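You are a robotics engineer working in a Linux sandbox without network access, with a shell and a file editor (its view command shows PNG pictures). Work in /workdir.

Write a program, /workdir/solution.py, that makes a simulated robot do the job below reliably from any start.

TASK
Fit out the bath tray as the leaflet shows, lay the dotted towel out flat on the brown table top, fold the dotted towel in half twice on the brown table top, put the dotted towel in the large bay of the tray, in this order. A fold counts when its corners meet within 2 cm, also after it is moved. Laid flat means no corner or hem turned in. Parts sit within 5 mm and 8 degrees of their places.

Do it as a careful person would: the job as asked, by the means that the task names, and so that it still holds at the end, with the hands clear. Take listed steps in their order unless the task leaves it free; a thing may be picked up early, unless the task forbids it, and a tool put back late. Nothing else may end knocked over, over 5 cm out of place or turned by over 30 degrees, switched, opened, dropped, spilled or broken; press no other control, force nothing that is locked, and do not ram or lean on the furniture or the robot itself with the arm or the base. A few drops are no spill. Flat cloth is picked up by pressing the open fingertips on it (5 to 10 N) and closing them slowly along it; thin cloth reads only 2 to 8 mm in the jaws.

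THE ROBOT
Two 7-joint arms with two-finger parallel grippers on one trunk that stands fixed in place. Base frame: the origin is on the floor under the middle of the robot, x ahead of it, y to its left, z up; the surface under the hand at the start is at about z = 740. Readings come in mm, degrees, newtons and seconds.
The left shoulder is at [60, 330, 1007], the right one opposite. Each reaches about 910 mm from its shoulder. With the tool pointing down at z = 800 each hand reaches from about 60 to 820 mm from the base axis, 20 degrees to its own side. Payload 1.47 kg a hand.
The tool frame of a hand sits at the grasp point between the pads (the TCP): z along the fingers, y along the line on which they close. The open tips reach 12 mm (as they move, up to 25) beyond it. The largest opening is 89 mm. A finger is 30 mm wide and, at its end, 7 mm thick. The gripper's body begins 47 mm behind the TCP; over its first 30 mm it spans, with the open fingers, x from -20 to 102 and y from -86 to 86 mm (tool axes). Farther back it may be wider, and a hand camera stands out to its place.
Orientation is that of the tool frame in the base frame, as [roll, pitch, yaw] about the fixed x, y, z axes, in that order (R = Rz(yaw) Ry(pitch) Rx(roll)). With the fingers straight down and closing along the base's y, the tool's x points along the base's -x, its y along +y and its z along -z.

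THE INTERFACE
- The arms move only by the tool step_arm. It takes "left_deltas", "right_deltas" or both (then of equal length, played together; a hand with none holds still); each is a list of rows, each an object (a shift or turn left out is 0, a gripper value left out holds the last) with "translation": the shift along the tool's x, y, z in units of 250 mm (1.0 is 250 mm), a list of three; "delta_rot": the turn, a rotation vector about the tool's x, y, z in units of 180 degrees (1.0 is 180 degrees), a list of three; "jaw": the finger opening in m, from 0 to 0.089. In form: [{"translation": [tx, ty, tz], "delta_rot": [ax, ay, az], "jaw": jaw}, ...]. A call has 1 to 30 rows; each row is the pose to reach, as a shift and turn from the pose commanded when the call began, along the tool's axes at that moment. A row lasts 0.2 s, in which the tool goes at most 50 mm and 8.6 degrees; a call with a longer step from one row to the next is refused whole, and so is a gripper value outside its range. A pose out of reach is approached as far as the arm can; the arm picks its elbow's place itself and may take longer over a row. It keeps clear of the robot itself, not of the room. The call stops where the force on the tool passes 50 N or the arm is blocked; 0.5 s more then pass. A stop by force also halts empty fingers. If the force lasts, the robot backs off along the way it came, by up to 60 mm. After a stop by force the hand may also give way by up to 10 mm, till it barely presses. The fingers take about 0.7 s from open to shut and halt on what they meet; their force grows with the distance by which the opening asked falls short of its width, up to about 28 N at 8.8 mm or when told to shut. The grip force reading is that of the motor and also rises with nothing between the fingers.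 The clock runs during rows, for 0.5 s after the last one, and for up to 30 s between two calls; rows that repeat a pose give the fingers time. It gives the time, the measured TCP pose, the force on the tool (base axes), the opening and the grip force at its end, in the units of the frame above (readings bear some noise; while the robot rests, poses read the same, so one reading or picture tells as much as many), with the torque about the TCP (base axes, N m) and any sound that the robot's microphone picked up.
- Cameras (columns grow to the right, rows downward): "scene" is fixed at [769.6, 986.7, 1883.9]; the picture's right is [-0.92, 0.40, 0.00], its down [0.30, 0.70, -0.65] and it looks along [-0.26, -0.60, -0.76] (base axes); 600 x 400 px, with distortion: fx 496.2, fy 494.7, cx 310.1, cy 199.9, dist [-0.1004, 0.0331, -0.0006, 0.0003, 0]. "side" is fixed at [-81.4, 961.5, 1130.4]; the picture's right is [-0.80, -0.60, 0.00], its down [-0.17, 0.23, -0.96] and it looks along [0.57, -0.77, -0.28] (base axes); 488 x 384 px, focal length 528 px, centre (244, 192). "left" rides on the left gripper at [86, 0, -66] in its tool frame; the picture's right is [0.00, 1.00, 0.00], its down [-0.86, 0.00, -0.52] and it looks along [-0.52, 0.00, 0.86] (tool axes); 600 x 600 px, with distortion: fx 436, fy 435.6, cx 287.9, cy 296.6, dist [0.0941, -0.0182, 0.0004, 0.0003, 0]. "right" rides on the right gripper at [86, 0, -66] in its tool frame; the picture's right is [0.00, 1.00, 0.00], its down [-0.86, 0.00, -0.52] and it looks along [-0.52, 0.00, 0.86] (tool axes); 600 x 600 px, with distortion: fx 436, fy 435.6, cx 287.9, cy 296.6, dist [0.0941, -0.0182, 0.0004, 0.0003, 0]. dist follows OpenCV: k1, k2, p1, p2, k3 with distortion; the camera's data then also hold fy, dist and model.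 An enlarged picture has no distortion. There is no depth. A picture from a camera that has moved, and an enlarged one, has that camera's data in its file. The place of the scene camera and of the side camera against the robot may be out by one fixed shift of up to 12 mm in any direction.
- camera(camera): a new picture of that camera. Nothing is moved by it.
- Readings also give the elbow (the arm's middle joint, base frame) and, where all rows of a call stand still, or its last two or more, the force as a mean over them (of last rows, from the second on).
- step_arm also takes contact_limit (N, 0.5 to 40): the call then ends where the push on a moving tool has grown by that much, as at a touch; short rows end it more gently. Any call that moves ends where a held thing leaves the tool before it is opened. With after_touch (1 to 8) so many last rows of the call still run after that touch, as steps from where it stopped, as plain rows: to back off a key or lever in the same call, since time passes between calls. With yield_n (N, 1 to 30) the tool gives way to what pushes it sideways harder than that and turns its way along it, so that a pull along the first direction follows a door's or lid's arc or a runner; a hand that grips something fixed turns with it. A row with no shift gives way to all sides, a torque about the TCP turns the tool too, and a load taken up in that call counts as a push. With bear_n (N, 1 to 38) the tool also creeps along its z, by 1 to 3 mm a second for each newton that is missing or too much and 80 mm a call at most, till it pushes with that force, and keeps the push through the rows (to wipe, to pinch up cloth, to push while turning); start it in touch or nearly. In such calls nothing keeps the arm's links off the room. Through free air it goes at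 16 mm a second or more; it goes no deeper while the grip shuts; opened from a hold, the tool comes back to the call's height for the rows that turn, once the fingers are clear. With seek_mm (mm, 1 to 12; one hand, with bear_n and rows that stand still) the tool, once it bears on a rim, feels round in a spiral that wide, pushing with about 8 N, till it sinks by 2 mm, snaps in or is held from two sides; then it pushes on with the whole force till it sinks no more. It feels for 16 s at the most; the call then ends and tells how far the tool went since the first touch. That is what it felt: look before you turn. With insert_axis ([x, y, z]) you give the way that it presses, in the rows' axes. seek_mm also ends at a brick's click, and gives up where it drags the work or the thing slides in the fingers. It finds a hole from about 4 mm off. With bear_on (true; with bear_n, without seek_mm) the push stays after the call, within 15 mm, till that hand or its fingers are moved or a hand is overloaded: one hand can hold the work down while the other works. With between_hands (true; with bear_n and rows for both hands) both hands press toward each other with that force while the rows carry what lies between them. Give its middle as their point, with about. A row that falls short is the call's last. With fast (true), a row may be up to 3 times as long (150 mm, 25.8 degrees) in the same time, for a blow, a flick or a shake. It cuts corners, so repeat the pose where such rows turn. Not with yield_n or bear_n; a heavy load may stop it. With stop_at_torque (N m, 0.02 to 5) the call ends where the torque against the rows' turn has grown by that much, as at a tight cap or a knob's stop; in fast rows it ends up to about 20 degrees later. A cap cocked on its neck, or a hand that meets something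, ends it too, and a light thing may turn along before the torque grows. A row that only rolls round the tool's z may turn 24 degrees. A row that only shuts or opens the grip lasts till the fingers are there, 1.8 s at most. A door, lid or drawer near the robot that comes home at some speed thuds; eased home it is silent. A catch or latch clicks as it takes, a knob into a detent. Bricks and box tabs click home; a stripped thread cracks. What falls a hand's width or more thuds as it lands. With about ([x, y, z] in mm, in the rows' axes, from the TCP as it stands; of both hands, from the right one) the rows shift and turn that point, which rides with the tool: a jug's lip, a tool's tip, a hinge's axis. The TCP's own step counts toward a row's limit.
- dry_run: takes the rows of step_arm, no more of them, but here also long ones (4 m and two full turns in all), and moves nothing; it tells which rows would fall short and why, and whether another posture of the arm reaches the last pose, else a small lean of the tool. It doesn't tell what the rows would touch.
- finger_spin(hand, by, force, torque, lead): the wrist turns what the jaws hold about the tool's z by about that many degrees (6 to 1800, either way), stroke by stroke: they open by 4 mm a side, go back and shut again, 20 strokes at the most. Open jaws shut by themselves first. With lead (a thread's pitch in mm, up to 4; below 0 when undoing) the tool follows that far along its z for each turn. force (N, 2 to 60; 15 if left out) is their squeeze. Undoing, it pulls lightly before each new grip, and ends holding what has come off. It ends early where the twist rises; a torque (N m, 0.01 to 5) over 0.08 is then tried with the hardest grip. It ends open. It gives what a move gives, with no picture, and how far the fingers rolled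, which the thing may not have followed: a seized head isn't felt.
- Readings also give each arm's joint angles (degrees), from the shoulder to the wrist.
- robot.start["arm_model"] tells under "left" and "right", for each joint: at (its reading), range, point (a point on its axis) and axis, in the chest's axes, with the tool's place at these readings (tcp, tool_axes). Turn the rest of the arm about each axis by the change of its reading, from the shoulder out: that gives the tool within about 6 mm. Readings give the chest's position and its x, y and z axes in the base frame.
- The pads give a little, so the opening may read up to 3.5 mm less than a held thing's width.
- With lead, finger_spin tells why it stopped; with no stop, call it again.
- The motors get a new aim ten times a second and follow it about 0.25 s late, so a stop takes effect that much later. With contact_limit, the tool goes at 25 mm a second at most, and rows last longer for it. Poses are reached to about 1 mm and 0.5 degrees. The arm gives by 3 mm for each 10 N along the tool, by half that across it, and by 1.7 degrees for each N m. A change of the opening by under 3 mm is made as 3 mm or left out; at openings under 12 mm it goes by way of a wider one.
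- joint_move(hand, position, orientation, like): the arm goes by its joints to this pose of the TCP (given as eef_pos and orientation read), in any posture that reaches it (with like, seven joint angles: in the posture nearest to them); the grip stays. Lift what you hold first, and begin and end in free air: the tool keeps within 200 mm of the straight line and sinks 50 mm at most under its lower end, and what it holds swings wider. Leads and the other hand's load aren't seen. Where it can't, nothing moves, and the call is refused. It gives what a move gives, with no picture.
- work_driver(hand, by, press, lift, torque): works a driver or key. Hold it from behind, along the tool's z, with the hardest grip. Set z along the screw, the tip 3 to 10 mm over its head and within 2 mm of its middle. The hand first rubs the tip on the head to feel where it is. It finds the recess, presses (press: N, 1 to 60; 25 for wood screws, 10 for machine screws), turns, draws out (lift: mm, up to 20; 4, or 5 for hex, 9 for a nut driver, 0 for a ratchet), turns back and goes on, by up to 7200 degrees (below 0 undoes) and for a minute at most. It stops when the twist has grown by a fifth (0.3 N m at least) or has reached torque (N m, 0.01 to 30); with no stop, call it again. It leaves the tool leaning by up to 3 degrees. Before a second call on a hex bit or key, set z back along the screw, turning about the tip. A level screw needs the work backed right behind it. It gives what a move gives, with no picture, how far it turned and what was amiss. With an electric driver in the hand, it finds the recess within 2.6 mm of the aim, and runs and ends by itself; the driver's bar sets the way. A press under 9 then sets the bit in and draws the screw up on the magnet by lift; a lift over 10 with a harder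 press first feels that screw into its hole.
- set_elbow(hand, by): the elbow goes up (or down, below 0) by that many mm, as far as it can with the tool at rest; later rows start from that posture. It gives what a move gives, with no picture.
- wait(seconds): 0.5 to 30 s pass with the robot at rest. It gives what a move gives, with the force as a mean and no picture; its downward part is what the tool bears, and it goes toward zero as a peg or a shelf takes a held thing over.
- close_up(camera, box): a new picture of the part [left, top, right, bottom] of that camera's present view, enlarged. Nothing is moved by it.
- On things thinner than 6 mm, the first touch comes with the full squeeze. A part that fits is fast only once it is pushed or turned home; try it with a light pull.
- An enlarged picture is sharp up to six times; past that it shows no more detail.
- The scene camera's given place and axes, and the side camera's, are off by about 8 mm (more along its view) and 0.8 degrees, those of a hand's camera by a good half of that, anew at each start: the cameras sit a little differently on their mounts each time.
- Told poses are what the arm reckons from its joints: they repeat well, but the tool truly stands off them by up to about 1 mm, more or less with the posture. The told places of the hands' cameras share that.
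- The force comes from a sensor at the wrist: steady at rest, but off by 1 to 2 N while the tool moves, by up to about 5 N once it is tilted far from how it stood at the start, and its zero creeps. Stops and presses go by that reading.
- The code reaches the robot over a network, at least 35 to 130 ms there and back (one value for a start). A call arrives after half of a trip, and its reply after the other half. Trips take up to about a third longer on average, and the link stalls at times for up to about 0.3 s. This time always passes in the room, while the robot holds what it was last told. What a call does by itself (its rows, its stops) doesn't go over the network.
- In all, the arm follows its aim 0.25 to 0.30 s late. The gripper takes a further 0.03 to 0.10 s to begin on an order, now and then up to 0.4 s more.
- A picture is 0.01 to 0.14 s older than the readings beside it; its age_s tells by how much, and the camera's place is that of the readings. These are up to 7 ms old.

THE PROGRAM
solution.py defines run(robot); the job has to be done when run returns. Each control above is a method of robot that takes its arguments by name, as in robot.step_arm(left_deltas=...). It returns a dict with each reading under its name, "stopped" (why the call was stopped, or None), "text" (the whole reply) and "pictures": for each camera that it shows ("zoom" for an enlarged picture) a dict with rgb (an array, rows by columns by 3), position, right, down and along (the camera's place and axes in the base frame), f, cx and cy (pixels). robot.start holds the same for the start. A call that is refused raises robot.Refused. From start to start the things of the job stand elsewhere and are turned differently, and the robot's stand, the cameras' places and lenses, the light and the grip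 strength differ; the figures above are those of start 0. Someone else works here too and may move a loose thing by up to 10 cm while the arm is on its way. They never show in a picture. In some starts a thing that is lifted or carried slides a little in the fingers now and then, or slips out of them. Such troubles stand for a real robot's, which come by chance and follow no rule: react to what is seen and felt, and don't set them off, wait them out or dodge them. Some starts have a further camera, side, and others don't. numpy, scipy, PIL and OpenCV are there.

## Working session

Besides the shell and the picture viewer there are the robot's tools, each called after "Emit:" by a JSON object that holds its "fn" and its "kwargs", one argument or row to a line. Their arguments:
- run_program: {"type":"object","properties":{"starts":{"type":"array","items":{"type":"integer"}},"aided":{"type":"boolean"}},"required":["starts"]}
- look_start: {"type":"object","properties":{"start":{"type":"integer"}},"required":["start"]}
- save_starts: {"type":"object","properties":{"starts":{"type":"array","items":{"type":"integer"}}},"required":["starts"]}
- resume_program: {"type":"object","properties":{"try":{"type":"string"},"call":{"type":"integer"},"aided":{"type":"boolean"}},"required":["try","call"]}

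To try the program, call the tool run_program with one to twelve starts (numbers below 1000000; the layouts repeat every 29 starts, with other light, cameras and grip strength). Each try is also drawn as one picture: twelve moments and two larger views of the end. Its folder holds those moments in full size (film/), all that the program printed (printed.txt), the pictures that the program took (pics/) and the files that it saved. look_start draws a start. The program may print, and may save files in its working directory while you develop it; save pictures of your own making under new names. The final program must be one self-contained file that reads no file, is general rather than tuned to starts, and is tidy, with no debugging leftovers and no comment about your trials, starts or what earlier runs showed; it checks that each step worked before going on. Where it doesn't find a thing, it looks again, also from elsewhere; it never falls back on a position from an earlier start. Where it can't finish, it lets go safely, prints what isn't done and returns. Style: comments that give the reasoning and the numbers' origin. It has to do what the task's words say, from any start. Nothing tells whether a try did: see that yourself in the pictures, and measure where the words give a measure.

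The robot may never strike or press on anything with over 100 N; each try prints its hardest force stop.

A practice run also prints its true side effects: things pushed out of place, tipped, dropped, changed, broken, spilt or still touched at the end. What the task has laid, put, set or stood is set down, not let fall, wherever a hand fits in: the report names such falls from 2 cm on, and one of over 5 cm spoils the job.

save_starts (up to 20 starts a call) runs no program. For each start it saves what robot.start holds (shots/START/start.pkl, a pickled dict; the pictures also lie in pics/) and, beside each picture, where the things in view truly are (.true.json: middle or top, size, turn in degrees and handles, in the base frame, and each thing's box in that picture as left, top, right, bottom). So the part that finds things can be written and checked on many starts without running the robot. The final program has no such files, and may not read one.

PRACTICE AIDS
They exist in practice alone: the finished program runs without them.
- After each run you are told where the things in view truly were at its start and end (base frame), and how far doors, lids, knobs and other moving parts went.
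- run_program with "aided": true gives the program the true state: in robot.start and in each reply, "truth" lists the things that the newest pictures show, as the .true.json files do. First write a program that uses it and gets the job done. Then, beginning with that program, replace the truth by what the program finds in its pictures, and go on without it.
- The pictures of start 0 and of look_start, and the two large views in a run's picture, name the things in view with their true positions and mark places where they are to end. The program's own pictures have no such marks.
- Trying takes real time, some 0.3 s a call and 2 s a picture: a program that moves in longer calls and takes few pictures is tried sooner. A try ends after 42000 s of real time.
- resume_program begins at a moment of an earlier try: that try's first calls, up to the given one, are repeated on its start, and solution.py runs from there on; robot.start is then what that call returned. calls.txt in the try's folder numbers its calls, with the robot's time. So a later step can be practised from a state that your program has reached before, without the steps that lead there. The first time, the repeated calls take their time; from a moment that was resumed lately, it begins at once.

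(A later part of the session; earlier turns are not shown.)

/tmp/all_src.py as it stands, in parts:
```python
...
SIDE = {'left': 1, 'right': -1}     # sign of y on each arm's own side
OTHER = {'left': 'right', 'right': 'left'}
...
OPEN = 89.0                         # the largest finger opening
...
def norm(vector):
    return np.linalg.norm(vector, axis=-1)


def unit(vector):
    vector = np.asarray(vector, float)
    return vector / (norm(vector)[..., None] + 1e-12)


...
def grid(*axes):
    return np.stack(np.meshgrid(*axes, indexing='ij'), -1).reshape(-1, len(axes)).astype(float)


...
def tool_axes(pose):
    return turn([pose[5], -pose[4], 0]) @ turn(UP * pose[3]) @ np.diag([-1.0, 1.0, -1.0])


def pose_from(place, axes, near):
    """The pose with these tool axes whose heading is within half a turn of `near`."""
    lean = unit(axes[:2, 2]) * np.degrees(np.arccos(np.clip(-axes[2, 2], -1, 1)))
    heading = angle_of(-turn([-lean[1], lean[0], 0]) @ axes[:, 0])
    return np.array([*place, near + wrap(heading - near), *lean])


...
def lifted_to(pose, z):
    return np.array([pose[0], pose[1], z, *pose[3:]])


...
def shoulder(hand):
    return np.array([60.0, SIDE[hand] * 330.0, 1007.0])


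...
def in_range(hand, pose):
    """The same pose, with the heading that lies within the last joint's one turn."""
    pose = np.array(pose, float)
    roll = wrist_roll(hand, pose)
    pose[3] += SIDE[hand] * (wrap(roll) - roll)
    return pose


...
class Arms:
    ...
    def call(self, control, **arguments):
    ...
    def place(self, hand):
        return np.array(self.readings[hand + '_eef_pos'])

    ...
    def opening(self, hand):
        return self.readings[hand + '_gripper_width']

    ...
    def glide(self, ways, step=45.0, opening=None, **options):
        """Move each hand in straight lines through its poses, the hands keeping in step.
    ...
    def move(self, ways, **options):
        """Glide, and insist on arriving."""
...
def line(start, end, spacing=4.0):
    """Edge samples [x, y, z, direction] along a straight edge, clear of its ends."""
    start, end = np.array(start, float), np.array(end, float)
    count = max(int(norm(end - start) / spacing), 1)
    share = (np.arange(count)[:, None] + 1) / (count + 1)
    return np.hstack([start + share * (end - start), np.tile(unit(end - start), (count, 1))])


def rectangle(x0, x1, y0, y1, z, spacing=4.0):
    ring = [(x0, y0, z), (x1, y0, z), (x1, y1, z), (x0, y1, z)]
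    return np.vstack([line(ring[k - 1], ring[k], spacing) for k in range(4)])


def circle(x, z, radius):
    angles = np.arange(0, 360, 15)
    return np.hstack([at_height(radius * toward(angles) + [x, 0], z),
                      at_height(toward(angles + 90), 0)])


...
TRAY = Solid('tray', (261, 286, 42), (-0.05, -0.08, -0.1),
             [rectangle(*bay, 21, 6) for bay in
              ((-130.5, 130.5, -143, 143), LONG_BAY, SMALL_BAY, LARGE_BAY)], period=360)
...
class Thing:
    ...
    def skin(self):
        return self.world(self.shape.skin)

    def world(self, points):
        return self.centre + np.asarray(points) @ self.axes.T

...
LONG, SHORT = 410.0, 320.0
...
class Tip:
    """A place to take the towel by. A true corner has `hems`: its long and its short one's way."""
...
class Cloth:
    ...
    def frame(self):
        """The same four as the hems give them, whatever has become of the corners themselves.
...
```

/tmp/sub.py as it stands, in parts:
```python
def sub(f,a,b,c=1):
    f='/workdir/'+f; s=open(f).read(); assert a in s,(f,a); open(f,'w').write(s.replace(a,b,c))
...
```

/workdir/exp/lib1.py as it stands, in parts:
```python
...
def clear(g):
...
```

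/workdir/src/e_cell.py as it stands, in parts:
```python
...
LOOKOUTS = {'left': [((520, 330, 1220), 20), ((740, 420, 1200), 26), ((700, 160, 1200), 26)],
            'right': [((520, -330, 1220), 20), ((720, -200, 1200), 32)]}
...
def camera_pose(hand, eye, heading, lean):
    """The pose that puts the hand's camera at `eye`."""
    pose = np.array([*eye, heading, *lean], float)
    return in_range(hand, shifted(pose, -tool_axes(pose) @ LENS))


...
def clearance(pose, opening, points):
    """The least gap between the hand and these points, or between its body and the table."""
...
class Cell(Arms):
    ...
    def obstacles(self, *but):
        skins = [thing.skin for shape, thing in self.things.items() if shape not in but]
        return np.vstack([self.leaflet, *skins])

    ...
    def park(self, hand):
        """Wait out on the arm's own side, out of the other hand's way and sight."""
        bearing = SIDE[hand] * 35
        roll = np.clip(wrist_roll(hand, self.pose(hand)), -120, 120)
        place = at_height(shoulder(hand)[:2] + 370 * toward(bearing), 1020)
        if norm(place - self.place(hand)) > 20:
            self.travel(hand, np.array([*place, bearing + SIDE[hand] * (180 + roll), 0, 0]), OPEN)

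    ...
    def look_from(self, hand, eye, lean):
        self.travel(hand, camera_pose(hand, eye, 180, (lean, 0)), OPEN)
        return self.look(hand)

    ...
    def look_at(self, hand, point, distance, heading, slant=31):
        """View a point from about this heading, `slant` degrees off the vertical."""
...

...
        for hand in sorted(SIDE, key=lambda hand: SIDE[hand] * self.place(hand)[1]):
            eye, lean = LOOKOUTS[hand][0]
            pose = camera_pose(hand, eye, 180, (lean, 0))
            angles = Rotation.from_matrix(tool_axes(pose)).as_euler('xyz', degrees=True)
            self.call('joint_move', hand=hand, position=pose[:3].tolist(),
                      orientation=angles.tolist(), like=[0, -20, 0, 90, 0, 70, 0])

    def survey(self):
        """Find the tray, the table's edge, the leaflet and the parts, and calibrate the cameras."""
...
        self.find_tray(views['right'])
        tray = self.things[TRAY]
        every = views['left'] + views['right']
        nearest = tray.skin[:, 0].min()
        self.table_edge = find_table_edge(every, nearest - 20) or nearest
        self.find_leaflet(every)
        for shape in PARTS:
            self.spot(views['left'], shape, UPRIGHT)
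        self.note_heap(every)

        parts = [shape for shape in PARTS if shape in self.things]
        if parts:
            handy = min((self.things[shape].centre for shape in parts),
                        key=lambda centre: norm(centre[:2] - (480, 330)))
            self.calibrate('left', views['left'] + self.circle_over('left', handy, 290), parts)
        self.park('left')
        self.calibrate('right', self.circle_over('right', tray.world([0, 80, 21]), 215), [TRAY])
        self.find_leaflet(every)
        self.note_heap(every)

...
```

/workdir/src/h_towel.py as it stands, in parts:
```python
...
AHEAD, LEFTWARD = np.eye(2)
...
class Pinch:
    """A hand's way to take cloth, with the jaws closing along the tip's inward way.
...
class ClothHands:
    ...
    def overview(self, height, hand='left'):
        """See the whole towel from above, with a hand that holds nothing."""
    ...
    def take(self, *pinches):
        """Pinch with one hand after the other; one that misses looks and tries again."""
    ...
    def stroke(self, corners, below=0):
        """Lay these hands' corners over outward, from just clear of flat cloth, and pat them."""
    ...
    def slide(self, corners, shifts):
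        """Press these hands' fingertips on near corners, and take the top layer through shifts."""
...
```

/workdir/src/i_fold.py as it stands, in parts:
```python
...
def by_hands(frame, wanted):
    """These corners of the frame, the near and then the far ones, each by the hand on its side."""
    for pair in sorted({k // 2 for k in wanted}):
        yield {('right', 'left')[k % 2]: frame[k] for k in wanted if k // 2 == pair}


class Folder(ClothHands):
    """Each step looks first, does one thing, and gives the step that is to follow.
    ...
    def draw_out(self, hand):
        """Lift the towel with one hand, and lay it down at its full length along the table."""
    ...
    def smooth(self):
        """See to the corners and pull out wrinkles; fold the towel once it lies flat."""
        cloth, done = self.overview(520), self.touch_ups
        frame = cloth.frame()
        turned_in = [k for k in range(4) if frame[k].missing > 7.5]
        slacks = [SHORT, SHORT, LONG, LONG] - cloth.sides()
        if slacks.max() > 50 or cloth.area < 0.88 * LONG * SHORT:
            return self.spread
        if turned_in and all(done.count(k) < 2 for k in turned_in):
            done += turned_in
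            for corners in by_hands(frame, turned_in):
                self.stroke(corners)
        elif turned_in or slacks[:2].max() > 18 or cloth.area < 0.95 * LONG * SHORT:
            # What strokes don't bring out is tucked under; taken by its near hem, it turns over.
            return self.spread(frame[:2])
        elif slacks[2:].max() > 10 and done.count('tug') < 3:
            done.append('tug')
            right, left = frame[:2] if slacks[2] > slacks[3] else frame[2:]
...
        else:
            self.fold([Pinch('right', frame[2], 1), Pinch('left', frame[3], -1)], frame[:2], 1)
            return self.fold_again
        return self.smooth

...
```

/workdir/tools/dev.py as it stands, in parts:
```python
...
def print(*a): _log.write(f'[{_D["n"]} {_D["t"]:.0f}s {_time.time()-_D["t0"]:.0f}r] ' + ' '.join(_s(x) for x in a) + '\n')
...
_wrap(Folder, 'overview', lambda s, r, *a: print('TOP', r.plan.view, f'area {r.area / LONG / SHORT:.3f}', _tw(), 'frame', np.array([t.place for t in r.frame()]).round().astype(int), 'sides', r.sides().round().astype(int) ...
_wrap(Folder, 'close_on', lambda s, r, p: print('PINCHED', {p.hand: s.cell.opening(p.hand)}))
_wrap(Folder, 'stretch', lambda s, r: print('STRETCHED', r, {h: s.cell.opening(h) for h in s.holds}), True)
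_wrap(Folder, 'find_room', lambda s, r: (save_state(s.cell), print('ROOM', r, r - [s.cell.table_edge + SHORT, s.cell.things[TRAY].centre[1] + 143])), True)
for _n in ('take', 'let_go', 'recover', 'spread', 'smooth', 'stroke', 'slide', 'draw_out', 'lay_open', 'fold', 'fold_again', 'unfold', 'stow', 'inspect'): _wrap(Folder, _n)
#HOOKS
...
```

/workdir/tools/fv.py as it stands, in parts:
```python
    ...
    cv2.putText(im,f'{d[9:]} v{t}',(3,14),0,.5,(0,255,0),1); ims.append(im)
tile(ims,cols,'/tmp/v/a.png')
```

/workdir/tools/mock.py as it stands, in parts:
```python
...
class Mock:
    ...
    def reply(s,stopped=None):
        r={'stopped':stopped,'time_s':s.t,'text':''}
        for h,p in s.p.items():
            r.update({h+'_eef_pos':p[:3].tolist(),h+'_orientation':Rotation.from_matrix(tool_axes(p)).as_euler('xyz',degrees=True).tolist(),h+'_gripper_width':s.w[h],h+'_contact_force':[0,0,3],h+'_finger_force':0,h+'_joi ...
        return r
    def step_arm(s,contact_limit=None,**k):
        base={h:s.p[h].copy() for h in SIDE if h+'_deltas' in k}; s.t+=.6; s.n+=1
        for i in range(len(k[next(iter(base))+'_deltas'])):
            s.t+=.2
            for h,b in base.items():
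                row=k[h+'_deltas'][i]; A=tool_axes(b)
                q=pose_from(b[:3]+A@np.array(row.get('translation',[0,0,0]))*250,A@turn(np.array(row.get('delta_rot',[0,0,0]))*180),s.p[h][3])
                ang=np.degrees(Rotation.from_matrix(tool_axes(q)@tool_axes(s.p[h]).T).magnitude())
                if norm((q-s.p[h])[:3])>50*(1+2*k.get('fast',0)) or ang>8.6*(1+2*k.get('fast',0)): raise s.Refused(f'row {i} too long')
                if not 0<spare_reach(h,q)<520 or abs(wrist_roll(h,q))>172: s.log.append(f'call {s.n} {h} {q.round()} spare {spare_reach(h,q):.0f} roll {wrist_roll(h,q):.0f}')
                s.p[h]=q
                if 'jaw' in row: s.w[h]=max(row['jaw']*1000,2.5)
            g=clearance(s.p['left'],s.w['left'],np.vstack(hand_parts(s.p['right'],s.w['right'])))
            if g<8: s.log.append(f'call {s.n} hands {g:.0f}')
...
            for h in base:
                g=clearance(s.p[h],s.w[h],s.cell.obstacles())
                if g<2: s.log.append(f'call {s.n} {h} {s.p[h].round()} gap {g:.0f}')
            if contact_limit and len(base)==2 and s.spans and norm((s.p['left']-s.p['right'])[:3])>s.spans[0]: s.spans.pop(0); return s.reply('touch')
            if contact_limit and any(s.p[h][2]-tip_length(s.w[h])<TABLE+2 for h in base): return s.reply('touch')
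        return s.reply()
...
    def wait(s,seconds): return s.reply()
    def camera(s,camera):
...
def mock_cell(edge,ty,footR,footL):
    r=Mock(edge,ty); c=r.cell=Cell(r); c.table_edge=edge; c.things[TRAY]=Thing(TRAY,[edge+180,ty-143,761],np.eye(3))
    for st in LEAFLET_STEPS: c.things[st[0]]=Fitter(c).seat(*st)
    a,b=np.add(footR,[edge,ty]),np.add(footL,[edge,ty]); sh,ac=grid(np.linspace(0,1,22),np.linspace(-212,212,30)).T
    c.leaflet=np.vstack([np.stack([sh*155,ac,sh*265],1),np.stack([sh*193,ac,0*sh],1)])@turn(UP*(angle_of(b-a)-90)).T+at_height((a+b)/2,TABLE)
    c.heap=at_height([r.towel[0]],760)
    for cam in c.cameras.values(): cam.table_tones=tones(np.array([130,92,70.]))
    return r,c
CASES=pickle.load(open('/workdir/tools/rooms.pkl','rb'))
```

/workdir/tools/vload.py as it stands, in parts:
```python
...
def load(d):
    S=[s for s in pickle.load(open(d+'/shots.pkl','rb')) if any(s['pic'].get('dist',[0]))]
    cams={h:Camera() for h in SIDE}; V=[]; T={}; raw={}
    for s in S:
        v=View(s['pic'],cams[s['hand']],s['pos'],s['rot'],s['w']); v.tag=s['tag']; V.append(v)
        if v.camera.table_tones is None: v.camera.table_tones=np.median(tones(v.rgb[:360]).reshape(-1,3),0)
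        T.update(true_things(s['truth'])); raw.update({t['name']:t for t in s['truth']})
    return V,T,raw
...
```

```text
_wrap(Cell, 'recheck', lambda s, r, v, k: print('  recheck', r, s.things[k], _tr(k)), True)
_wrap(Cell, 'spot', lambda s, r, v, k, rests: print('  spot', k, s.things.get(k), _tr(k)), True)
_wrap(Cell, 'survey', lambda s, r: (save_state(s), print('surveyed', {h: c.mount for h, c in s.cameras.items()}, 'edge', s.table_edge, 'leaflet', s.leaflet[[0, 29], :2], *[f'\n      {_s(t)} {_tr(k)}' for k, t in s.things.items()])))
for _n in ('pick', 'set_down', 'insert', 'find', 'recover'): _wrap(Fitter, _n)
_wrap(Fitter, 'lower', lambda s, r, *a: print('  lowered to', r), True)
_wrap(Fitter, 'fit_out', lambda s, r: (save_state(s.cell), print('FITTED')), True)
_wrap(Fitter, 'is_seated', lambda s, r, step: print('SEATED' if r else 'NOT SEATED', s.seat(*step), _tr(step[0])), True)
_confirm = confirm
def confirm(view, guess, radius, covers=(), freedom=RESTING, least=0.6):
    t = _confirm(view, guess, radius, covers, freedom, least)
    if freedom is not RESTING or least < 0.2: print('  confirm', view, t, 'shift', t.centre - guess.centre, _tr(t.shape))
    return t
def _tw():
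    t = true('dotted towel'); return f"{_s(np.array(t['own_corners']).astype(int))} open {t['lies_open']} top {t.get('top_z')} " + str({k: v for k, v in t.items() if k not in ('name', 'centre', 'corners', 'own_corners', 'lies_open', 'top_z', 'box')} or '') if t else ''
_wrap(Folder, 'overview', lambda s, r, *a: print('TOP', r.plan.view, f'area {r.area / LONG / SHORT:.3f}', _tw(), 'frame', np.array([t.place for t in r.frame()]).round().astype(int), 'sides', r.sides().round().astype(int), 'blunt', [round(t.missing) for t in r.frame()], 'tips', r.tips()[:4]), True)
_wrap(Folder, 'close_on', lambda s, r, ps: print('PINCHED', {p.hand: s.cell.opening(p.hand) for p in ps}))
_wrap(Folder, 'stretch', lambda s, r: print('STRETCHED', r, {h: s.cell.opening(h) for h in s.holds}), True)
_wrap(Folder, 'find_room', lambda s, r: (save_state(s.cell), print('ROOM', r, r - [s.cell.table_edge + SHORT, s.cell.things[TRAY].centre[1] + 143])), True)
for _n in ('take', 'let_go', 'recover', 'spread', 'smooth', 'stroke', 'press_out', 'tug', 'draw_out', 'fold_first', 'fold_second', 'stow', 'inspect'): _wrap(Folder, _n)
#HOOKS
_run = run
def run(robot):
    _D['truth'] = robot.start.get('truth')
    try: _run(robot)
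    except Exception: print(_tb.format_exc()); _sys.stdout.write('EXC\n')
    print('END')
#!/bin/sh
# build.sh final | build.sh dev [experiment.py ...]
cd /workdir; mode=$1; shift
if [ "$mode" = final ]; then cat src/[a-z]_*.py > solution.py; else cat src/[a-z]_*.py "$@" tools/dev.py > solution.py; fi
python3 -m py_compile solution.py && wc -l solution.py
mkdir -p /tmp/imp && cd /tmp/imp && python3 -c "import runpy; runpy.run_path('/workdir/solution.py')"


# ---- resume experiment helpers
def resumed(robot, run):
    cell = Cell(robot); load_state(cell, f'/workdir/runs/{run}_start{START}/state.pkl'); f = Folder(cell); f.folds = 0
    f.centre = np.array(true('dotted towel')['centre'][:2], float); return cell, f
def peek(cell, tag):
    for cam in ('scene', 'left', 'right'):
        cell.call('camera', camera=cam)
        if true('dotted towel'): break
    print('PEEK', tag, _tw())
def tcorners(): return np.array(true('dotted towel')['own_corners'], float)
def stroke(cell, hand, place, inward, gap, start=60, end=-15, step=12):
    ps = [Pinch(hand, Tip(place, inward), fc, 36) for fc in (1, -1)]
    p = min(ps, key=lambda p: abs(p.pose[3] - cell.pose(hand)[3]) + 1000 * (1 - p.inward @ p.tip.inward)); h = p.pose[3]
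    P = lambda d, z: tip_pose(hand, at_height(p.tip.bite(d), TABLE + z), h)
    cell.travel(hand, P(13, 120), 0); cell.look(hand)
    cell.move({hand: [P(start, 20), P(start, gap)]}); cell.move({hand: [P(end, gap)]}, step=step); cell.move({hand: [P(end, 30), P(13, 120)]}); cell.look(hand)
def _hung(self):
    for h in self.holds: self.cell.look(h)
    self.cell.call('camera', camera='side' if 'side' in _pickle.load(open(f'/workdir/shots/{START}/start.pkl', 'rb'))['pictures'] else 'scene'); print('PEEK hung', _tw())
def closeups(f, places, z=5):
    for p in places: f.cell.look_at('left', at_height(p, TABLE + z), 200, 180, 15)
def calibrate_left(cell):
    keep = dict(cell.things); cell.look('left'); cell.look_from('left', *LOOKOUTS['left'][0]); shapes = [k for k in (DISH, SOAP, GREEN, ORANGE) if true(k)]
    for k in shapes: cell.things[k] = Thing(k, true(k)['centre'], turn(UP * (true(k)['yaw'] + 90)))
    cell.calibrate('left', cell.circle_over('left', cell.things[DISH].centre, 290), shapes); cell.things = keep; print('PEEK mount', str(cell.cameras['left'].mount.round(3).tolist())); save_state(cell)
def pk(cell, tag):
    for cam in ('scene', 'side'):
        if cam in _pickle.load(open(f'/workdir/shots/{START}/start.pkl', 'rb'))['pictures']:
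            pic = cell.call('camera', camera=cam)['pictures'][cam]
            t = true('dotted towel')
            if t:
                d = np.array(t['centre']) - pic['position']; u, v = (pic['f'] * (d @ pic[k]) / (d @ pic['along']) + pic[c] for k, c in (('right', 'cx'), ('down', 'cy'))); r = pic['f'] * ZOOM / norm(d); H, W = pic['rgb'].shape[:2]
                z = cell.call('close_up', camera=cam, box=[int(max(u - r, 0)), int(max(v - r, 0)), int(min(u + r, W)), int(min(v + r, H))])['pictures']['zoom']['rgb']
                cv2.imwrite(f'z_{tag}_{cam}.png', z[..., ::-1])
    print('PEEK', tag, _tw())
ZOOM = 220
def old_trail(hand, end, way, drop, heading, base=TABLE, thick=8, extra=60):
    marks = [(drop + extra + 25, drop + 30), (drop * .8 + extra * .6, .8 * drop), (0.42 * drop + extra * .3, 0.38 * drop), (25, thick + 14), (0, thick)]
    return [tip_pose(hand, at_height(end - back * way, base + h), heading) for back, h in marks]
def touch(cell, hand, pose):
    cell.glide({hand: shifted(pose, -4 * UP)}, step=3.5, contact_limit=3)
    p = lifted_to(pose, cell.place(hand)[2] + 0.3 * max(cell.force(hand)[2], 0)); print('PEEK touch', p[2] - tip_length(cell.opening(hand)) - TABLE); return p
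def near_heading(cell, hand, point, angle, period=180):
    hs = [in_range(hand, [*at_height(point, TABLE), angle + k, 0, 0]) for k in range(0, 360, period)]
    ok = [p for p in hs if abs(wrist_roll(hand, p)) < 155 and clearance(shifted(p, 25 * UP), 40, cell.obstacles()) > 5] or hs
    return min((p[3] for p in ok), key=lambda h: abs(h - cell.pose(hand)[3]))
def tug(cell, pts, by):
    line = unit(pts['left'] - pts['right']); P = {}
    for h in SIDE:
        P[h] = tip_pose(h, at_height(pts[h], TABLE), near_heading(cell, h, pts[h], angle_of(line), 90)); cell.travel(h, shifted(P[h], 60 * UP), 0)
    cell.move({h: shifted(P[h], 12 * UP) for h in SIDE})
    P = {h: shifted(touch(cell, h, P[h]), -2 * UP) for h in SIDE}
    cell.move({h: [shifted(P[h], [*line * SIDE[h] * d / 2, z]) for d, z in ((0, 0), (0, 0), (by, 0), (by, 0), (by, 0), (by - 6, 0), (by - 6, 0), (by - 6, 8), (by - 6, 16))] for h in SIDE}, step=9)
    cell.move({h: shifted(cell.pose(h), 70 * UP) for h in SIDE})
def iron(cell, hand, tip, start=52, press=1.8):
    h = near_heading(cell, hand, tip.place, angle_of(tip.inward) + 90); P = tip_pose(hand, at_height(tip.bite(start), TABLE), h)
    cell.travel(hand, shifted(P, 60 * UP), 0); cell.move({hand: shifted(P, 12 * UP)}); P = shifted(touch(cell, hand, P), -press * UP)
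    ops = np.r_[0, np.arange(12, 61, 12), 60]
    cell.play({hand: [shifted(P, [*-tip.inward * o / 2, tip_length(o) - tip_length(0)]) for o in ops]}, ops)
    cell.move({hand: shifted(cell.pose(hand), 110 * UP)}); cell.look(hand)
def pats(cell, spots, height):
    ways = {h: [tip_pose(h, at_height(p, height + z), cell.pose(h)[3]) for p in ps for z in (35, 8, 0, 0, 35)] for h, ps in spots.items()}
    cell.move(ways, opening=0)
def pin_stroke(cell, hand, tip, pin, press=0.4):
    o = OTHER[hand]; P = {}
    for h, pt in ((o, pin), (hand, tip.bite(55))):
        P[h] = tip_pose(h, at_height(pt, TABLE), near_heading(cell, h, pt, angle_of(tip.inward) + 90)); cell.travel(h, shifted(P[h], 60 * UP), 0)
    cell.move({h: shifted(P[h], 12 * UP) for h in SIDE})
    P = {h: touch(cell, h, P[h]) for h in SIDE}; cell.look(hand)
    for out in (25, 40, 70):
        cell.move({o: [shifted(P[o], -3.5 * UP)], hand: [shifted(P[hand], [*-tip.inward * out, -press])]}, step=7); cell.look(hand)
    cell.move({h: shifted(cell.pose(h), 70 * UP) for h in SIDE}); cell.look(hand); peek(cell, 'stroked')
def run(robot):
    global ZOOM
    cell = Cell(robot); load_state(cell, f'/workdir/runs/{"016" if START == 18 else "012"}_start{START}/state.pkl'); f = Folder(cell); cell.heap = np.empty((0, 3))
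    f.centre = np.array(true('dotted towel')['centre'][:2], float); f.unstroked = [2, 3]; cell.view_tray = lambda: None
    f.run()
_carry = Folder.carry
def carry(self, ways, step=30):
    global ZOOM
    _D['hangs'] = k = _D.get('hangs', 0) + 1; ZOOM = 250 if len(ways) == 2 else 150; n = 4 if len(ways['right' if 'right' in ways else 'left']) > 7 else 2
    [self.cell.look(h) for h in ways]; _carry(self, {h: w[:n] for h, w in ways.items()}, step); pk(self.cell, f'hung{k}'); _carry(self, {h: w[n:] for h, w in ways.items()}, step); [self.cell.look(h) for h in ways]; print('PEEK laid', _tw())
Folder.carry = carry
_stow = Folder.stow
def stow(self):
    global STOW_BITE
    STOW_BITE = (45, 60, 75)[START % 3]; return _stow(self)
Folder.stow = stow
_carry = Folder.carry
def carry(self, ways, step=30):
    if len(ways) == 1 and step == 30:
        self.cell.look('right'); _carry(self, ways, step); self.cell.look('right'); print('PEEK laid', _tw())
    else: _carry(self, ways, step)
Folder.carry = carry
LIMIT = 7000
"""kinematic stand-in for the robot: catches coding errors and infeasible plans before a long run"""
exec(open('/workdir/tools/vload.py').read())
class Mock:
    class Refused(Exception): pass
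    def __init__(s, edge, ty):
        s.p={'left':np.array([460,270,1031,180,0,0.]),'right':np.array([460,-270,1031,-180,0,0.])}; s.w={h:88.7 for h in SIDE}; s.t=0; s.n=0
        s.towel=(np.array([edge+175,ty+260]),3,(320,410)); s.spans=[]; s.log=[]
        s.start=s.reply(); s.start['pictures']={}
    def reply(s,stopped=None):
        r={'stopped':stopped,'time_s':s.t,'text':''}
        for h,p in s.p.items():
            r.update({h+'_eef_pos':p[:3].tolist(),h+'_orientation':Rotation.from_matrix(tool_axes(p)).as_euler('xyz',degrees=True).tolist(),h+'_gripper_width':s.w[h],h+'_contact_force':[0,0,3],h+'_finger_force':0,h+'_joint angles':[0]*6+[wrist_roll(h,p)]})
        return r
    def step_arm(s,contact_limit=None,**k):
        base={h:s.p[h].copy() for h in SIDE if h+'_deltas' in k}; s.t+=.6; s.n+=1
        for i in range(len(k[next(iter(base))+'_deltas'])):
            s.t+=.2
            for h,b in base.items():
                row=k[h+'_deltas'][i]; A=tool_axes(b)
                q=pose_from(b[:3]+A@np.array(row.get('translation',[0,0,0]))*250,A@turn(np.array(row.get('delta_rot',[0,0,0]))*180),s.p[h][3])
                ang=np.degrees(Rotation.from_matrix(tool_axes(q)@tool_axes(s.p[h]).T).magnitude())
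                if norm((q-s.p[h])[:3])>50*(1+2*k.get('fast',0)) or ang>8.6*(1+2*k.get('fast',0)): raise s.Refused(f'row {i} too long')
                if not 0<spare_reach(h,q)<520 or abs(wrist_roll(h,q))>172: s.log.append(f'call {s.n} {h} {q.round()} spare {spare_reach(h,q):.0f} roll {wrist_roll(h,q):.0f}')
                s.p[h]=q
                if 'jaw' in row: s.w[h]=max(row['jaw']*1000,2.5)
            g=clearance(s.p['left'],s.w['left'],np.vstack(hand_parts(s.p['right'],s.w['right'])))
            if g<8: s.log.append(f'call {s.n} hands {g:.0f}')
            for h in base:
                g=clearance(s.p[h],s.w[h],s.cell.obstacles())
                if g<2: s.log.append(f'call {s.n} {h} {s.p[h].round()} gap {g:.0f}')
            if contact_limit and len(base)==2 and s.spans and norm((s.p['left']-s.p['right'])[:3])>s.spans[0]: s.spans.pop(0); return s.reply('touch')
            if contact_limit and any(s.p[h][2]-tip_length(s.w[h])<TABLE+2 for h in base): return s.reply('touch')
        return s.reply()
    def wait(s,seconds): return s.reply()
    def camera(s,camera):
        p=s.p[camera]; A=tool_axes(p); pic=dict(position=p[:3]+A@LENS,right=A@[0,1,0],down=A@[-.857,0,-.515],along=A@[-.515,0,.857],f=436,cx=300,cy=300)
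        x,y=np.meshgrid(*[(np.arange(1200)+.5-600)/872]*2); d=x[...,None]*pic['right']+y[...,None]*pic['down']+pic['along']
        P=(pic['position']+d*((743-pic['position'][2])/np.minimum(d[...,2:],-.01)))[...,:2]-s.towel[0]
        v=P@toward(s.towel[1])+s.towel[2][0]/2; u=P@toward(s.towel[1]+90)+s.towel[2][1]/2
        inside=(u>0)&(v>0)&(v<s.towel[2][0])&(u<s.towel[2][1]); odd=u//13.666%2
        dot=(np.hypot(u%13.666-6.83,(v+6.83*odd)%13.666-6.83)<3.3)&(v>3.5)&(v<s.towel[2][0]-3.5)
        im=np.where(inside[...,None],np.where(dot[...,None],[30,45,95],[235,230,215]),[130,92,70]).astype(np.uint8)
        pic['rgb']=cv2.GaussianBlur(cv2.resize(im,(600,600),interpolation=cv2.INTER_AREA),(0,0),.6)
        r=s.reply(); r['pictures']={camera:pic}; return r
def mock_cell(edge,ty,footR,footL):
    r=Mock(edge,ty); c=r.cell=Cell(r); c.table_edge=edge; c.things[TRAY]=Thing(TRAY,[edge+180,ty-143,761],np.eye(3))
    for st in LEAFLET_STEPS: c.things[st[0]]=Fitter(c).seat(*st)
    a,b=np.add(footR,[edge,ty]),np.add(footL,[edge,ty]); sh,ac=grid(np.linspace(0,1,22),np.linspace(-212,212,30)).T
    c.leaflet=np.vstack([np.stack([sh*155,ac,sh*265],1),np.stack([sh*193,ac,0*sh],1)])@turn(UP*(angle_of(b-a)-90)).T+at_height((a+b)/2,TABLE)
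    c.heap=at_height([r.towel[0]],760)
    for cam in c.cameras.values(): cam.table_tones=tones(np.array([130,92,70.]))
    return r,c
CASES=pickle.load(open('/workdir/tools/rooms.pkl','rb'))
exec(open('/workdir/tools/mock.py').read())
import traceback
for k,case in CASES.items():
    if len(sys.argv)>1 and str(k) not in sys.argv[1:]: continue
    r,c=mock_cell(*case); t0=time.time(); f=Folder(c); c.view_tray=lambda: c.look_at('right', c.things[TRAY].world([-25, 95, 35]), 210, 180); print('##',k,case[:2],f.corner,f.corner-case[:2]-[320,0],'cpu %.1f'%(time.time()-t0),end=' ')
    r.towel=(f.corner+[-160,205],0.5,r.towel[2]); f.tolerance=45
    def attempt(name,fn):
        try: return fn()
        except Exception: print('\n   FAIL',name," | ".join(l.strip()[-50:] for l in traceback.format_exc().splitlines() if l.strip().startswith("File") or not l.startswith(" "))[-200:],end=''); f.holds={}; [c.glide({h:lifted_to(c.pose(h),max(900,c.place(h)[2]))}) for h in SIDE]
    for sp in (400,310,220):
        r.spans=[sp]; attempt(f'spread{sp}',f.spread)
    for h,i in (('left',1),('right',0)):
        F=f.overview(520).frame(); c.park('left'); attempt('draw'+h,lambda:(f.take(corner_pinch(h,F[i],SIDE[h])),f.draw_out(h)))
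    F=f.overview(520).frame()
    for a,b in ((0,1),(2,3)): attempt(f'tug{a}{b}',lambda:f.tug(F[a],F[b],10))
    [(attempt('stroke',lambda:f.stroke(cs)),attempt('press',lambda:f.press_out(cs))) for cs in by_hands(F,range(4))]
    attempt('fold1',lambda:f.fold_first(f.overview(520))); r.towel=(f.centre,0.5,(160,410))
    attempt('fold2',f.fold_second); r.towel=(f.centre,0.5,(160,205))
    attempt('stow',f.stow); r.towel=(f.centre,0.5,(205,160)); attempt('inspect',f.inspect)
    seen={}; [seen.setdefault(l.split()[1],l) for l in r.log if not('gap' in l and ' -90.' in l)]; print(' sim',round(r.t),'cpu',round(time.time()-t0)); [print('   ',l) for l in list(seen.values())[:4]]
250:    def tug(self, right, left, slack):
251-        """Press a fingertip on near each of two corners, and pull the wrinkles between them out."""
252-        cell, way = self.cell, unit(left.place - right.place)
253-        poses = {hand: self.point_at(hand, corner, [(38, 0)])[0]
254-                 for hand, corner in (('right', right), ('left', left))}
255-        # Pressing with about 4 N, 10 mm past taut and back, so that the cloth does not snap back.
256-        marks = ((0, -2), (0, -2), (slack + 10, -2), (slack + 10, -2), (slack + 3, -2),
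257-                 (slack + 3, -2), (slack + 3, 16))
258-        cell.move({hand: [shifted(pose, [*SIDE[hand] * way * apart / 2, rise]) for apart, rise in marks]
259-                   for hand, pose in self.touch(poses).items()}, step=9)
260-        cell.move({hand: shifted(pose, 90 * UP) for hand, pose in poses.items()})
```

```bash
cd /workdir && cat tools/sub.py && python3 - <<'EOF'
exec(open('/workdir/tools/sub.py').read())
import re
def rep(f,a,b):
    s=open(f).read(); assert s.count(a)==1,(f,a,s.count(a)); open(f,'w').write(s.replace(a,b))
rep('src/i_fold.py',"""            pull = unit(left.place - right.place) * (slacks[2:].max() / 2 + 3)
            self.slide({'right': right, 'left': left}, {'right': [-pull], 'left': [pull]})
""","""            # 10 mm past taut and back, so that the cloth does not snap back.
            pulls = np.outer(slacks[2:].max() + [10, 3], unit(left.place - right.place)) / 2
            self.slide({'right': right, 'left': left}, {'right': -pulls, 'left': pulls})
""")
rep('src/e_cell.py','''    def survey(self):
        """Find the tray, the table's edge, the leaflet and the parts, and calibrate the cameras."""
        self.move({hand: lifted_to(self.pose(hand), 1100) for hand in SIDE}, opening=OPEN)
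        views = {hand: [] for hand in SIDE}
        for hand in sorted(SIDE, key=lambda hand: SIDE[hand] * self.place(hand)[1]):
            eye, lean = LOOKOUTS[hand][0]
            pose = camera_pose(hand, eye, 180, (lean, 0))
            angles = Rotation.from_matrix(tool_axes(pose)).as_euler('xyz', degrees=True)
            # By the joints, so that both arms begin elbow up with the last joint mid-range.
            self.call('joint_move', hand=hand, position=pose[:3].tolist(),
                      orientation=angles.tolist(), like=[0, -20, 0, 90, 0, 70, 0])
        for hand in ('right', 'left'):
            views[hand] = [self.look_from(hand, *lookout) for lookout in LOOKOUTS[hand]]
''','''    def straighten(self):
        """Go up to the first lookouts by the joints: elbows up, and the last joints mid-range."""
        self.glide({hand: lifted_to(self.pose(hand), 1100) for hand in SIDE}, opening=OPEN)
        for hand in sorted(SIDE, key=lambda hand: SIDE[hand] * self.place(hand)[1]):
            eye, lean = LOOKOUTS[hand][0]
            pose = camera_pose(hand, eye, 180, (lean, 0))
            angles = Rotation.from_matrix(tool_axes(pose)).as_euler('xyz', degrees=True)
            self.call('joint_move', hand=hand, position=pose[:3].tolist(),
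                      orientation=angles.tolist(), like=[0, -20, 0, 90, 0, 70, 0])

    def survey(self):
        """Find the tray, the table's edge, the leaflet and the parts, and calibrate the cameras."""
        self.straighten()
        views = {hand: [self.look_from(hand, *lookout) for lookout in LOOKOUTS[hand]]
                 for hand in ('right', 'left')}
''')
rep('tools/dev.py',"lambda s, r, ps: print('PINCHED', {p.hand: s.cell.opening(p.hand) for p in ps})","lambda s, r, p: print('PINCHED', {p.hand: s.cell.opening(p.hand)})")
rep('tools/dev.py',"'press_out', 'tug', 'draw_out', 'fold_first', 'fold_second',","'slide', 'draw_out', 'lay_open', 'fold', 'fold_again', 'unfold',")
rep('tools/mock.py',"    def wait(s,seconds)","""    def joint_move(s,hand,position,orientation,like):
        s.p[hand]=in_range(hand,pose_from(position,Rotation.from_euler('xyz',orientation,degrees=True).as_matrix(),0)); return s.reply()
    def wait(s,seconds)""")
rep('tools/mock.py',"            for h in base:\n                g=","""            W={h:(p[:3]-247*tool_axes(p)[:,2]) for h,p in s.p.items()}; g=min(norm((np.linspace(W[h],shoulder(h))-W[OTHER[h]])[:,:2]).min() for h in SIDE)
            if g<118: s.log.append(f'call {s.n} arms {g:.0f} {s.p["left"].round()} {s.p["right"].round()}')
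            for h in base:
                g=""")
EOF
cat > tools/mocktest.py <<'EOF'
exec(open('/workdir/tools/mock.py').read())
import traceback
np.set_printoptions(suppress=True,linewidth=200)
for k,case in CASES.items():
    if len(sys.argv)>1 and str(k) not in sys.argv[1:]: continue
    r,c=mock_cell(*case); t0=time.time(); f=Folder(c); c.view_tray=lambda: c.look_at('right', c.things[TRAY].world([-25, 95, 35]), 210, 180); print('##',k,case[:2],f.corner,f.corner-case[:2]-[320,0],'cpu %.1f'%(time.time()-t0),end=' ')
    r.towel=(f.corner+[-160,205],0.5,r.towel[2]); f.true_up=lambda *a: False
    def attempt(name,fn):
        r.log.clear()
        try: fn()
        except Exception: print('\n   FAIL',name," | ".join(l.strip()[-50:] for l in traceback.format_exc().splitlines() if l.strip().startswith("File") or not l.startswith(" "))[-200:],end=''); f.holds={}; [c.glide({h:lifted_to(c.pose(h),max(900,c.place(h)[2]))}) for h in SIDE]
        seen={}; [seen.setdefault(l.split()[1],l) for l in r.log]; [print('\n   ',name,l,end='') for l in list(seen.values())[:2]]
    for sp in (440,360,270,360):
        r.spans=[sp]; attempt(f'spread{sp}',f.spread)
    for h,i in (('left',1),('right',0)):
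        F=f.overview(520).frame(); c.park('left'); attempt('draw'+h,lambda:(f.take(Pinch(h,F[i],SIDE[h])),f.draw_out(h)))
    F=f.overview(520).frame()
    for a,b in ((0,1),(2,3)): attempt(f'tug{a}{b}',lambda:f.slide({'right':F[a],'left':F[b]},{'right':[(0,-8)],'left':[(0,8)]}))
    [attempt('stroke',lambda:f.stroke(cs)) for cs in by_hands(F,range(4))]
    attempt('fold1',f.smooth); r.towel=(f.corner+[-240,205],0.5,(160,410))
    attempt('fold2',f.fold_again); r.towel=(f.corner+[-240,102.5],0.5,(160,205))
    attempt('stow',f.stow); r.towel=(f.centre,0.5,(205,160)); attempt('inspect',f.inspect)
    print(' sim',round(r.t),'cpu',round(time.time()-t0))
EOF
tools/build.sh dev && timeout 560 python3 tools/mocktest.py 18 2 8 13 2>&1 | cut -c1-260
```

```text
def sub(f,a,b,c=1):
    f='/workdir/'+f; s=open(f).read(); assert a in s,(f,a); open(f,'w').write(s.replace(a,b,c))
def between(f,a,b,new):
    f='/workdir/'+f; s=open(f).read(); i=s.index(a); j=s.index(b,i+1) if b else len(s); open(f,'w').write(s[:i]+new+s[j:])
2221 solution.py
## 2 (195.0, -107.0) [541. -32.] [26. 75.] cpu 2.4 
   FAIL drawleft "/workdir/tools/mocktest.py", line 10, in attempt | "/workdir/tools/mocktest.py", line 16, in <lambda> | File "/tmp/all_src.py", line 1673, in take | ble: the hands cannot take the towel where it lies
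   FAIL fold2 n fold | File "/tmp/all_src.py", line 1698, in let_go | File "/tmp/all_src.py", line 1630, in make_room | File "/tmp/all_src.py", line 1618, in first_clear | Trouble: there is no room to lay the towel
    fold2 call 151 arms 117 [356. 355. 786. 181.   0. -42.] [237. 325. 910.  38.   1.   6.]
    fold2 call 152 arms 92 [356. 356. 790. 181.   0. -49.] [232. 361. 906.  45.   1.   6.]
    stow call 160 hands 4 sim 388 cpu 18
```

```bash
cd /workdir && python3 -c "
import pickle;print(pickle.load(open('tools/rooms.pkl','rb')).keys())"; timeout 560 python3 tools/mocktest.py 2>&1 | cut -c1-200 | sed 's/File "\/tmp\/all_src.py", //g' | head -70
```

```text
dict_keys([0, 1, 2, 3, 4, 7, 9, 10, 14, 16, 17, 20, 21, 22, 23, 24, 26])
## 0 (295.0, -107.0) [625. -32.] [10. 75.] cpu 2.7 
   FAIL fold2 ttempt | line 2055, in fold_again | line 2025, in fold | line 1673, in take | ble: the hands cannot take the towel
## 1 (345.0, -157.0) [675. -92.] [10. 65.] cpu 2.7 
    fold2 call 165 hands 7
    fold2 call 167 hands 5 sim 428 cpu 19
## 2 (195.0, -107.0) [541. -32.] [26. 75.] cpu 2.2 
   FAIL drawleft "/workdir/tools/mocktest.py", line 10, in attempt | "/workdir/tools/mocktest.py", line 16, in <lambda> | line 1673, in take | ble: the hands cannot take the to
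   FAIL fold2 n fold | line 1698, in let_go | line 1630, in make_room | line 1618, in first_clear | Trouble: there is no room to
    fold2 call 151 arms 117 [356. 355. 786. 181.   0. -42.] [237. 325. 910.  38.   1.   6.]
    fold2 call 152 arms 92 [356. 356. 790. 181.   0. -49.] [232. 361. 906.  45.   1.   6.]
    stow call 160 hands 4 sim 388 cpu 17
## 3 (345.0, -207.0) [ 675. -142.] [10. 65.] cpu 2.3 
   FAIL fold1 in attempt | line 2004, in smooth | line 2025, in fold | line 1673, in take | ble: the hands cannot take the towel
    fold2 call 149 hands 7
    fold2 call 151 hands 5 sim 412 cpu 18
## 4 (395.0, -257.0) [ 725. -162.] [10. 95.] cpu 2.5 
    fold2 call 166 hands 7
    fold2 call 168 hands 5 sim 435 cpu 19
## 7 (395.0, -257.0) [ 733. -162.] [18. 95.] cpu 2.9 
   FAIL fold2 n fold | line 1698, in let_go | line 1630, in make_room | line 1618, in first_clear | Trouble: there is no room to
    fold2 call 166 hands 7 sim 417 cpu 20
## 9 (395.0, -157.0) [733. -92.] [18. 65.] cpu 3.2 
   FAIL fold1 in attempt | line 2004, in smooth | line 2025, in fold | line 1673, in take | ble: the hands cannot take the towel
    fold2 call 150 hands 7
    fold2 call 152 hands 5 sim 421 cpu 19
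## 10 (245.0, -257.0) [ 575. -192.] [10. 65.] cpu 2.0 
   FAIL fold1 in attempt | line 2004, in smooth | line 2025, in fold | line 1673, in take | ble: the hands cannot take the towel
    fold2 call 149 hands 7
    fold2 call 151 hands 5 sim 402 cpu 18
## 14 (295.0, -207.0) [665. -92.] [ 50. 115.] cpu 2.2 
   FAIL spread440 63, in spread | line 1677, in take | line 1594, in aim | line 818, in travel | Trouble: there is no clear way 
   FAIL fold2 n fold | line 1698, in let_go | line 1630, in make_room | line 1618, in first_clear | Trouble: there is no room to
    fold2 call 157 hands 7 sim 393 cpu 17
## 16 (245.0, -157.0) [607. -72.] [42. 85.] cpu 2.2 
   FAIL spread440  in spread | line 1923, in lay_open | line 1911, in lay | line 1618, in first_clear | Trouble: there is no roo
    spread440 call 3 hands 8
    spread360 call 36 right [ 589.  -54.  772. -310.    0.    0.] gap 0
    spread270 call 57 right [ 589.  -54.  772. -310.    0.    0.] gap 0
    spread360 call 78 right [ 589.  -54.  772. -310.    0.    0.] gap 0
   FAIL stroke pt | "/workdir/tools/mocktest.py", line 19, in <lambda> | line 1731, in stroke | line 1724, in point_at | Trouble: the right hand cannot 
   FAIL fold1 in attempt | line 2004, in smooth | line 2025, in fold | line 1673, in take | ble: the hands cannot take the towel
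   FAIL fold2 n fold | line 1698, in let_go | line 1630, in make_room | line 1618, in first_clear | Trouble: there is no room to
    fold2 call 145 arms 104 [422. 315. 786. 181.   0. -42.] [298. 323. 905.  46.   1.   2.]
    fold2 call 146 arms 115 [422. 316. 790. 181.   0. -49.] [298. 323. 905.  46.   1.   2.]
    stow call 154 hands 6 sim 379 cpu 18
## 17 (395.0, -207.0) [ 733. -122.] [18. 85.] cpu 3.0 
   FAIL fold2 n fold | line 1698, in let_go | line 1630, in make_room | line 1618, in first_clear | Trouble: there is no room to
    fold2 call 166 hands 7 sim 416 cpu 19
## 20 (345.0, -207.0) [ 699. -102.] [ 34. 105.] cpu 2.4 
   FAIL spread440 63, in spread | line 1677, in take | line 1594, in aim | line 818, in travel | Trouble: there is no clear way 
   FAIL fold2 n fold | line 1698, in let_go | line 1630, in make_room | line 1618, in first_clear | Trouble: there is no room to
    fold2 call 157 hands 7 sim 392 cpu 18
## 21 (395.0, -307.0) [ 757. -172.] [ 42. 135.] cpu 2.5 
    fold2 call 167 hands 7
    fold2 call 169 hands 5 sim 442 cpu 20
## 22 (395.0, -307.0) [ 725. -182.] [ 10. 125.] cpu 2.8 
   FAIL fold1 in attempt | line 2004, in smooth | line 2025, in fold | line 1673, in take | ble: the hands cannot take the towel
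    fold2 call 153 hands 7
    fold2 call 155 hands 5 sim 405 cpu 19
## 23 (395.0, -257.0) [ 749. -162.] [34. 95.] cpu 2.9 
    spread440 call 3 hands 6
   FAIL fold2 n fold | line 1698, in let_go | line 1630, in make_room | line 1618, in first_clear | Trouble: there is no room to
    fold2 call 166 hands 7 sim 416 cpu 20
## 24 (395.0, -157.0) [733. -92.] [18. 65.] cpu 3.5 
    fold2 call 165 hands 7
    fold2 call 167 hands 5 sim 429 cpu 20
## 26 (295.0, -207.0) [ 625. -122.] [10. 85.] cpu 2.3 
    fold2 call 166 hands 7
    fold2 call 168 hands 5 sim 435 cpu 19
```

```bash
cd /workdir && cat > /tmp/t1.py <<'EOF'
exec(open('/workdir/tools/mock.py').read())
np.set_printoptions(suppress=True,linewidth=200,precision=0)
ims=[]
for k,case in CASES.items():
    r,c=mock_cell(*case); f=Folder(c); corner=f.corner
    tips = list(map(Tip, corner + grid((-SHORT, 0), (0, LONG)), grid((1, -1), (1, -1))))
    tips += [tips[1], Tip(corner - (SHORT / 2 + 22) * AHEAD, LEFTWARD)]
    P = list(map(Pinch, ('right', 'left') * 3, tips, (-1, 1, 1, -1, 1, 1)))
    pts=c.obstacles()
    print(k,corner,' '.join(f'[s{p.strain:.0f} c{clearance(p.pose,46,pts):.0f} h{clearance(p.hover,46,pts):.0f}/{clearance(p.hover,89,pts):.0f}]' for p in (P[0],P[2],P[4],P[5])))
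    im=np.full((300,330,3),255,np.uint8); uv=lambda p:(int((550-p[1])*.33),int((1020-p[0])*.33))
    for p in pts: cv2.circle(im,uv(p),1,(0,int(min(255,(p[2]-740))),200),-1)
    cv2.rectangle(im,uv(corner),uv(corner+[-SHORT,LONG]),(255,0,0)); cv2.line(im,uv((c.table_edge,600)),uv((c.table_edge,-600)),(0,0,0)); cv2.putText(im,str(k),(5,15),0,.5,(0,0,0)); ims.append(im)
ims.append(ims[0]*0); os.makedirs('/tmp/v',exist_ok=True); cv2.imwrite('/tmp/v/a.png',np.vstack([np.hstack(ims[i:i+6]) for i in (0,6,12)]))
print({k.name:t.skin[:,2].max() for k,t in c.things.items()})
EOF
python3 -c "import os; exec(open('/tmp/t1.py').read())"
```

```text
0 [625. -32.] [s0 c41 h114/121] [s0 c9 h77/77] [s8 c38 h176/185] [s0 c25 h91/81]
1 [675. -92.] [s0 c41 h108/115] [s0 c27 h96/97] [s0 c41 h180/190] [s0 c16 h83/74]
2 [541. -32.] [s0 c41 h105/112] [s0 c34 h104/104] [s2 c40 h179/188] [s0 c25 h90/79]
3 [ 675. -142.] [s0 c41 h108/115] [s0 c0 h65/65] [s0 c41 h181/192] [s0 c16 h83/74]
4 [ 725. -162.] [s0 c41 h126/132] [s0 c13 h83/83] [s0 c41 h181/192] [s0 c41 h109/96]
7 [ 733. -162.] [s0 c41 h122/127] [s0 c15 h86/86] [s0 c41 h181/192] [s0 c41 h108/95]
9 [733. -92.] [s0 c41 h104/111] [s0 c0 h55/52] [s6 c39 h177/187] [s0 c16 h82/73]
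10 [ 575. -192.] [s0 c41 h108/115] [s0 c0 h68/68] [s0 c41 h181/192] [s0 c16 h83/74]
14 [665. -92.] [s0 c41 h127/126] [s0 c41 h116/116] [s0 c41 h180/191] [s0 c41 h126/111]
16 [607. -72.] [s0 c41 h106/110] [s0 c0 h24/24] [s0 c41 h180/191] [s0 c34 h98/87]
17 [ 733. -122.] [s0 c41 h116/122] [s0 c18 h89/78] [s0 c41 h180/190] [s0 c34 h99/87]
20 [ 699. -102.] [s0 c41 h123/125] [s0 c37 h107/106] [s0 c41 h180/190] [s0 c41 h117/103]
21 [ 757. -172.] [s0 c41 h146/143] [s0 c41 h125/125] [s0 c41 h181/192] [s0 c41 h146/131]
22 [ 725. -182.] [s0 c41 h147/150] [s0 c0 h63/63] [s0 c41 h181/192] [s0 c41 h137/122]
23 [ 749. -162.] [s0 c41 h116/119] [s0 c41 h118/118] [s0 c41 h181/192] [s0 c41 h108/96]
24 [733. -92.] [s0 c41 h104/111] [s0 c41 h101/106] [s6 c39 h177/187] [s0 c16 h82/73]
26 [ 625. -122.] [s0 c41 h120/126] [s0 c7 h74/74] [s0 c41 h181/192] [s0 c34 h100/88]
{'tray': np.float64(782.0), 'bottle stand': np.float64(796.0), 'green bottle': np.float64(836.0), 'white bottle': np.float64(836.0), 'orange bottle': np.float64(836.0), 'soap dish': np.float64(796.0), 'soap': np.float64(814.0)}
```

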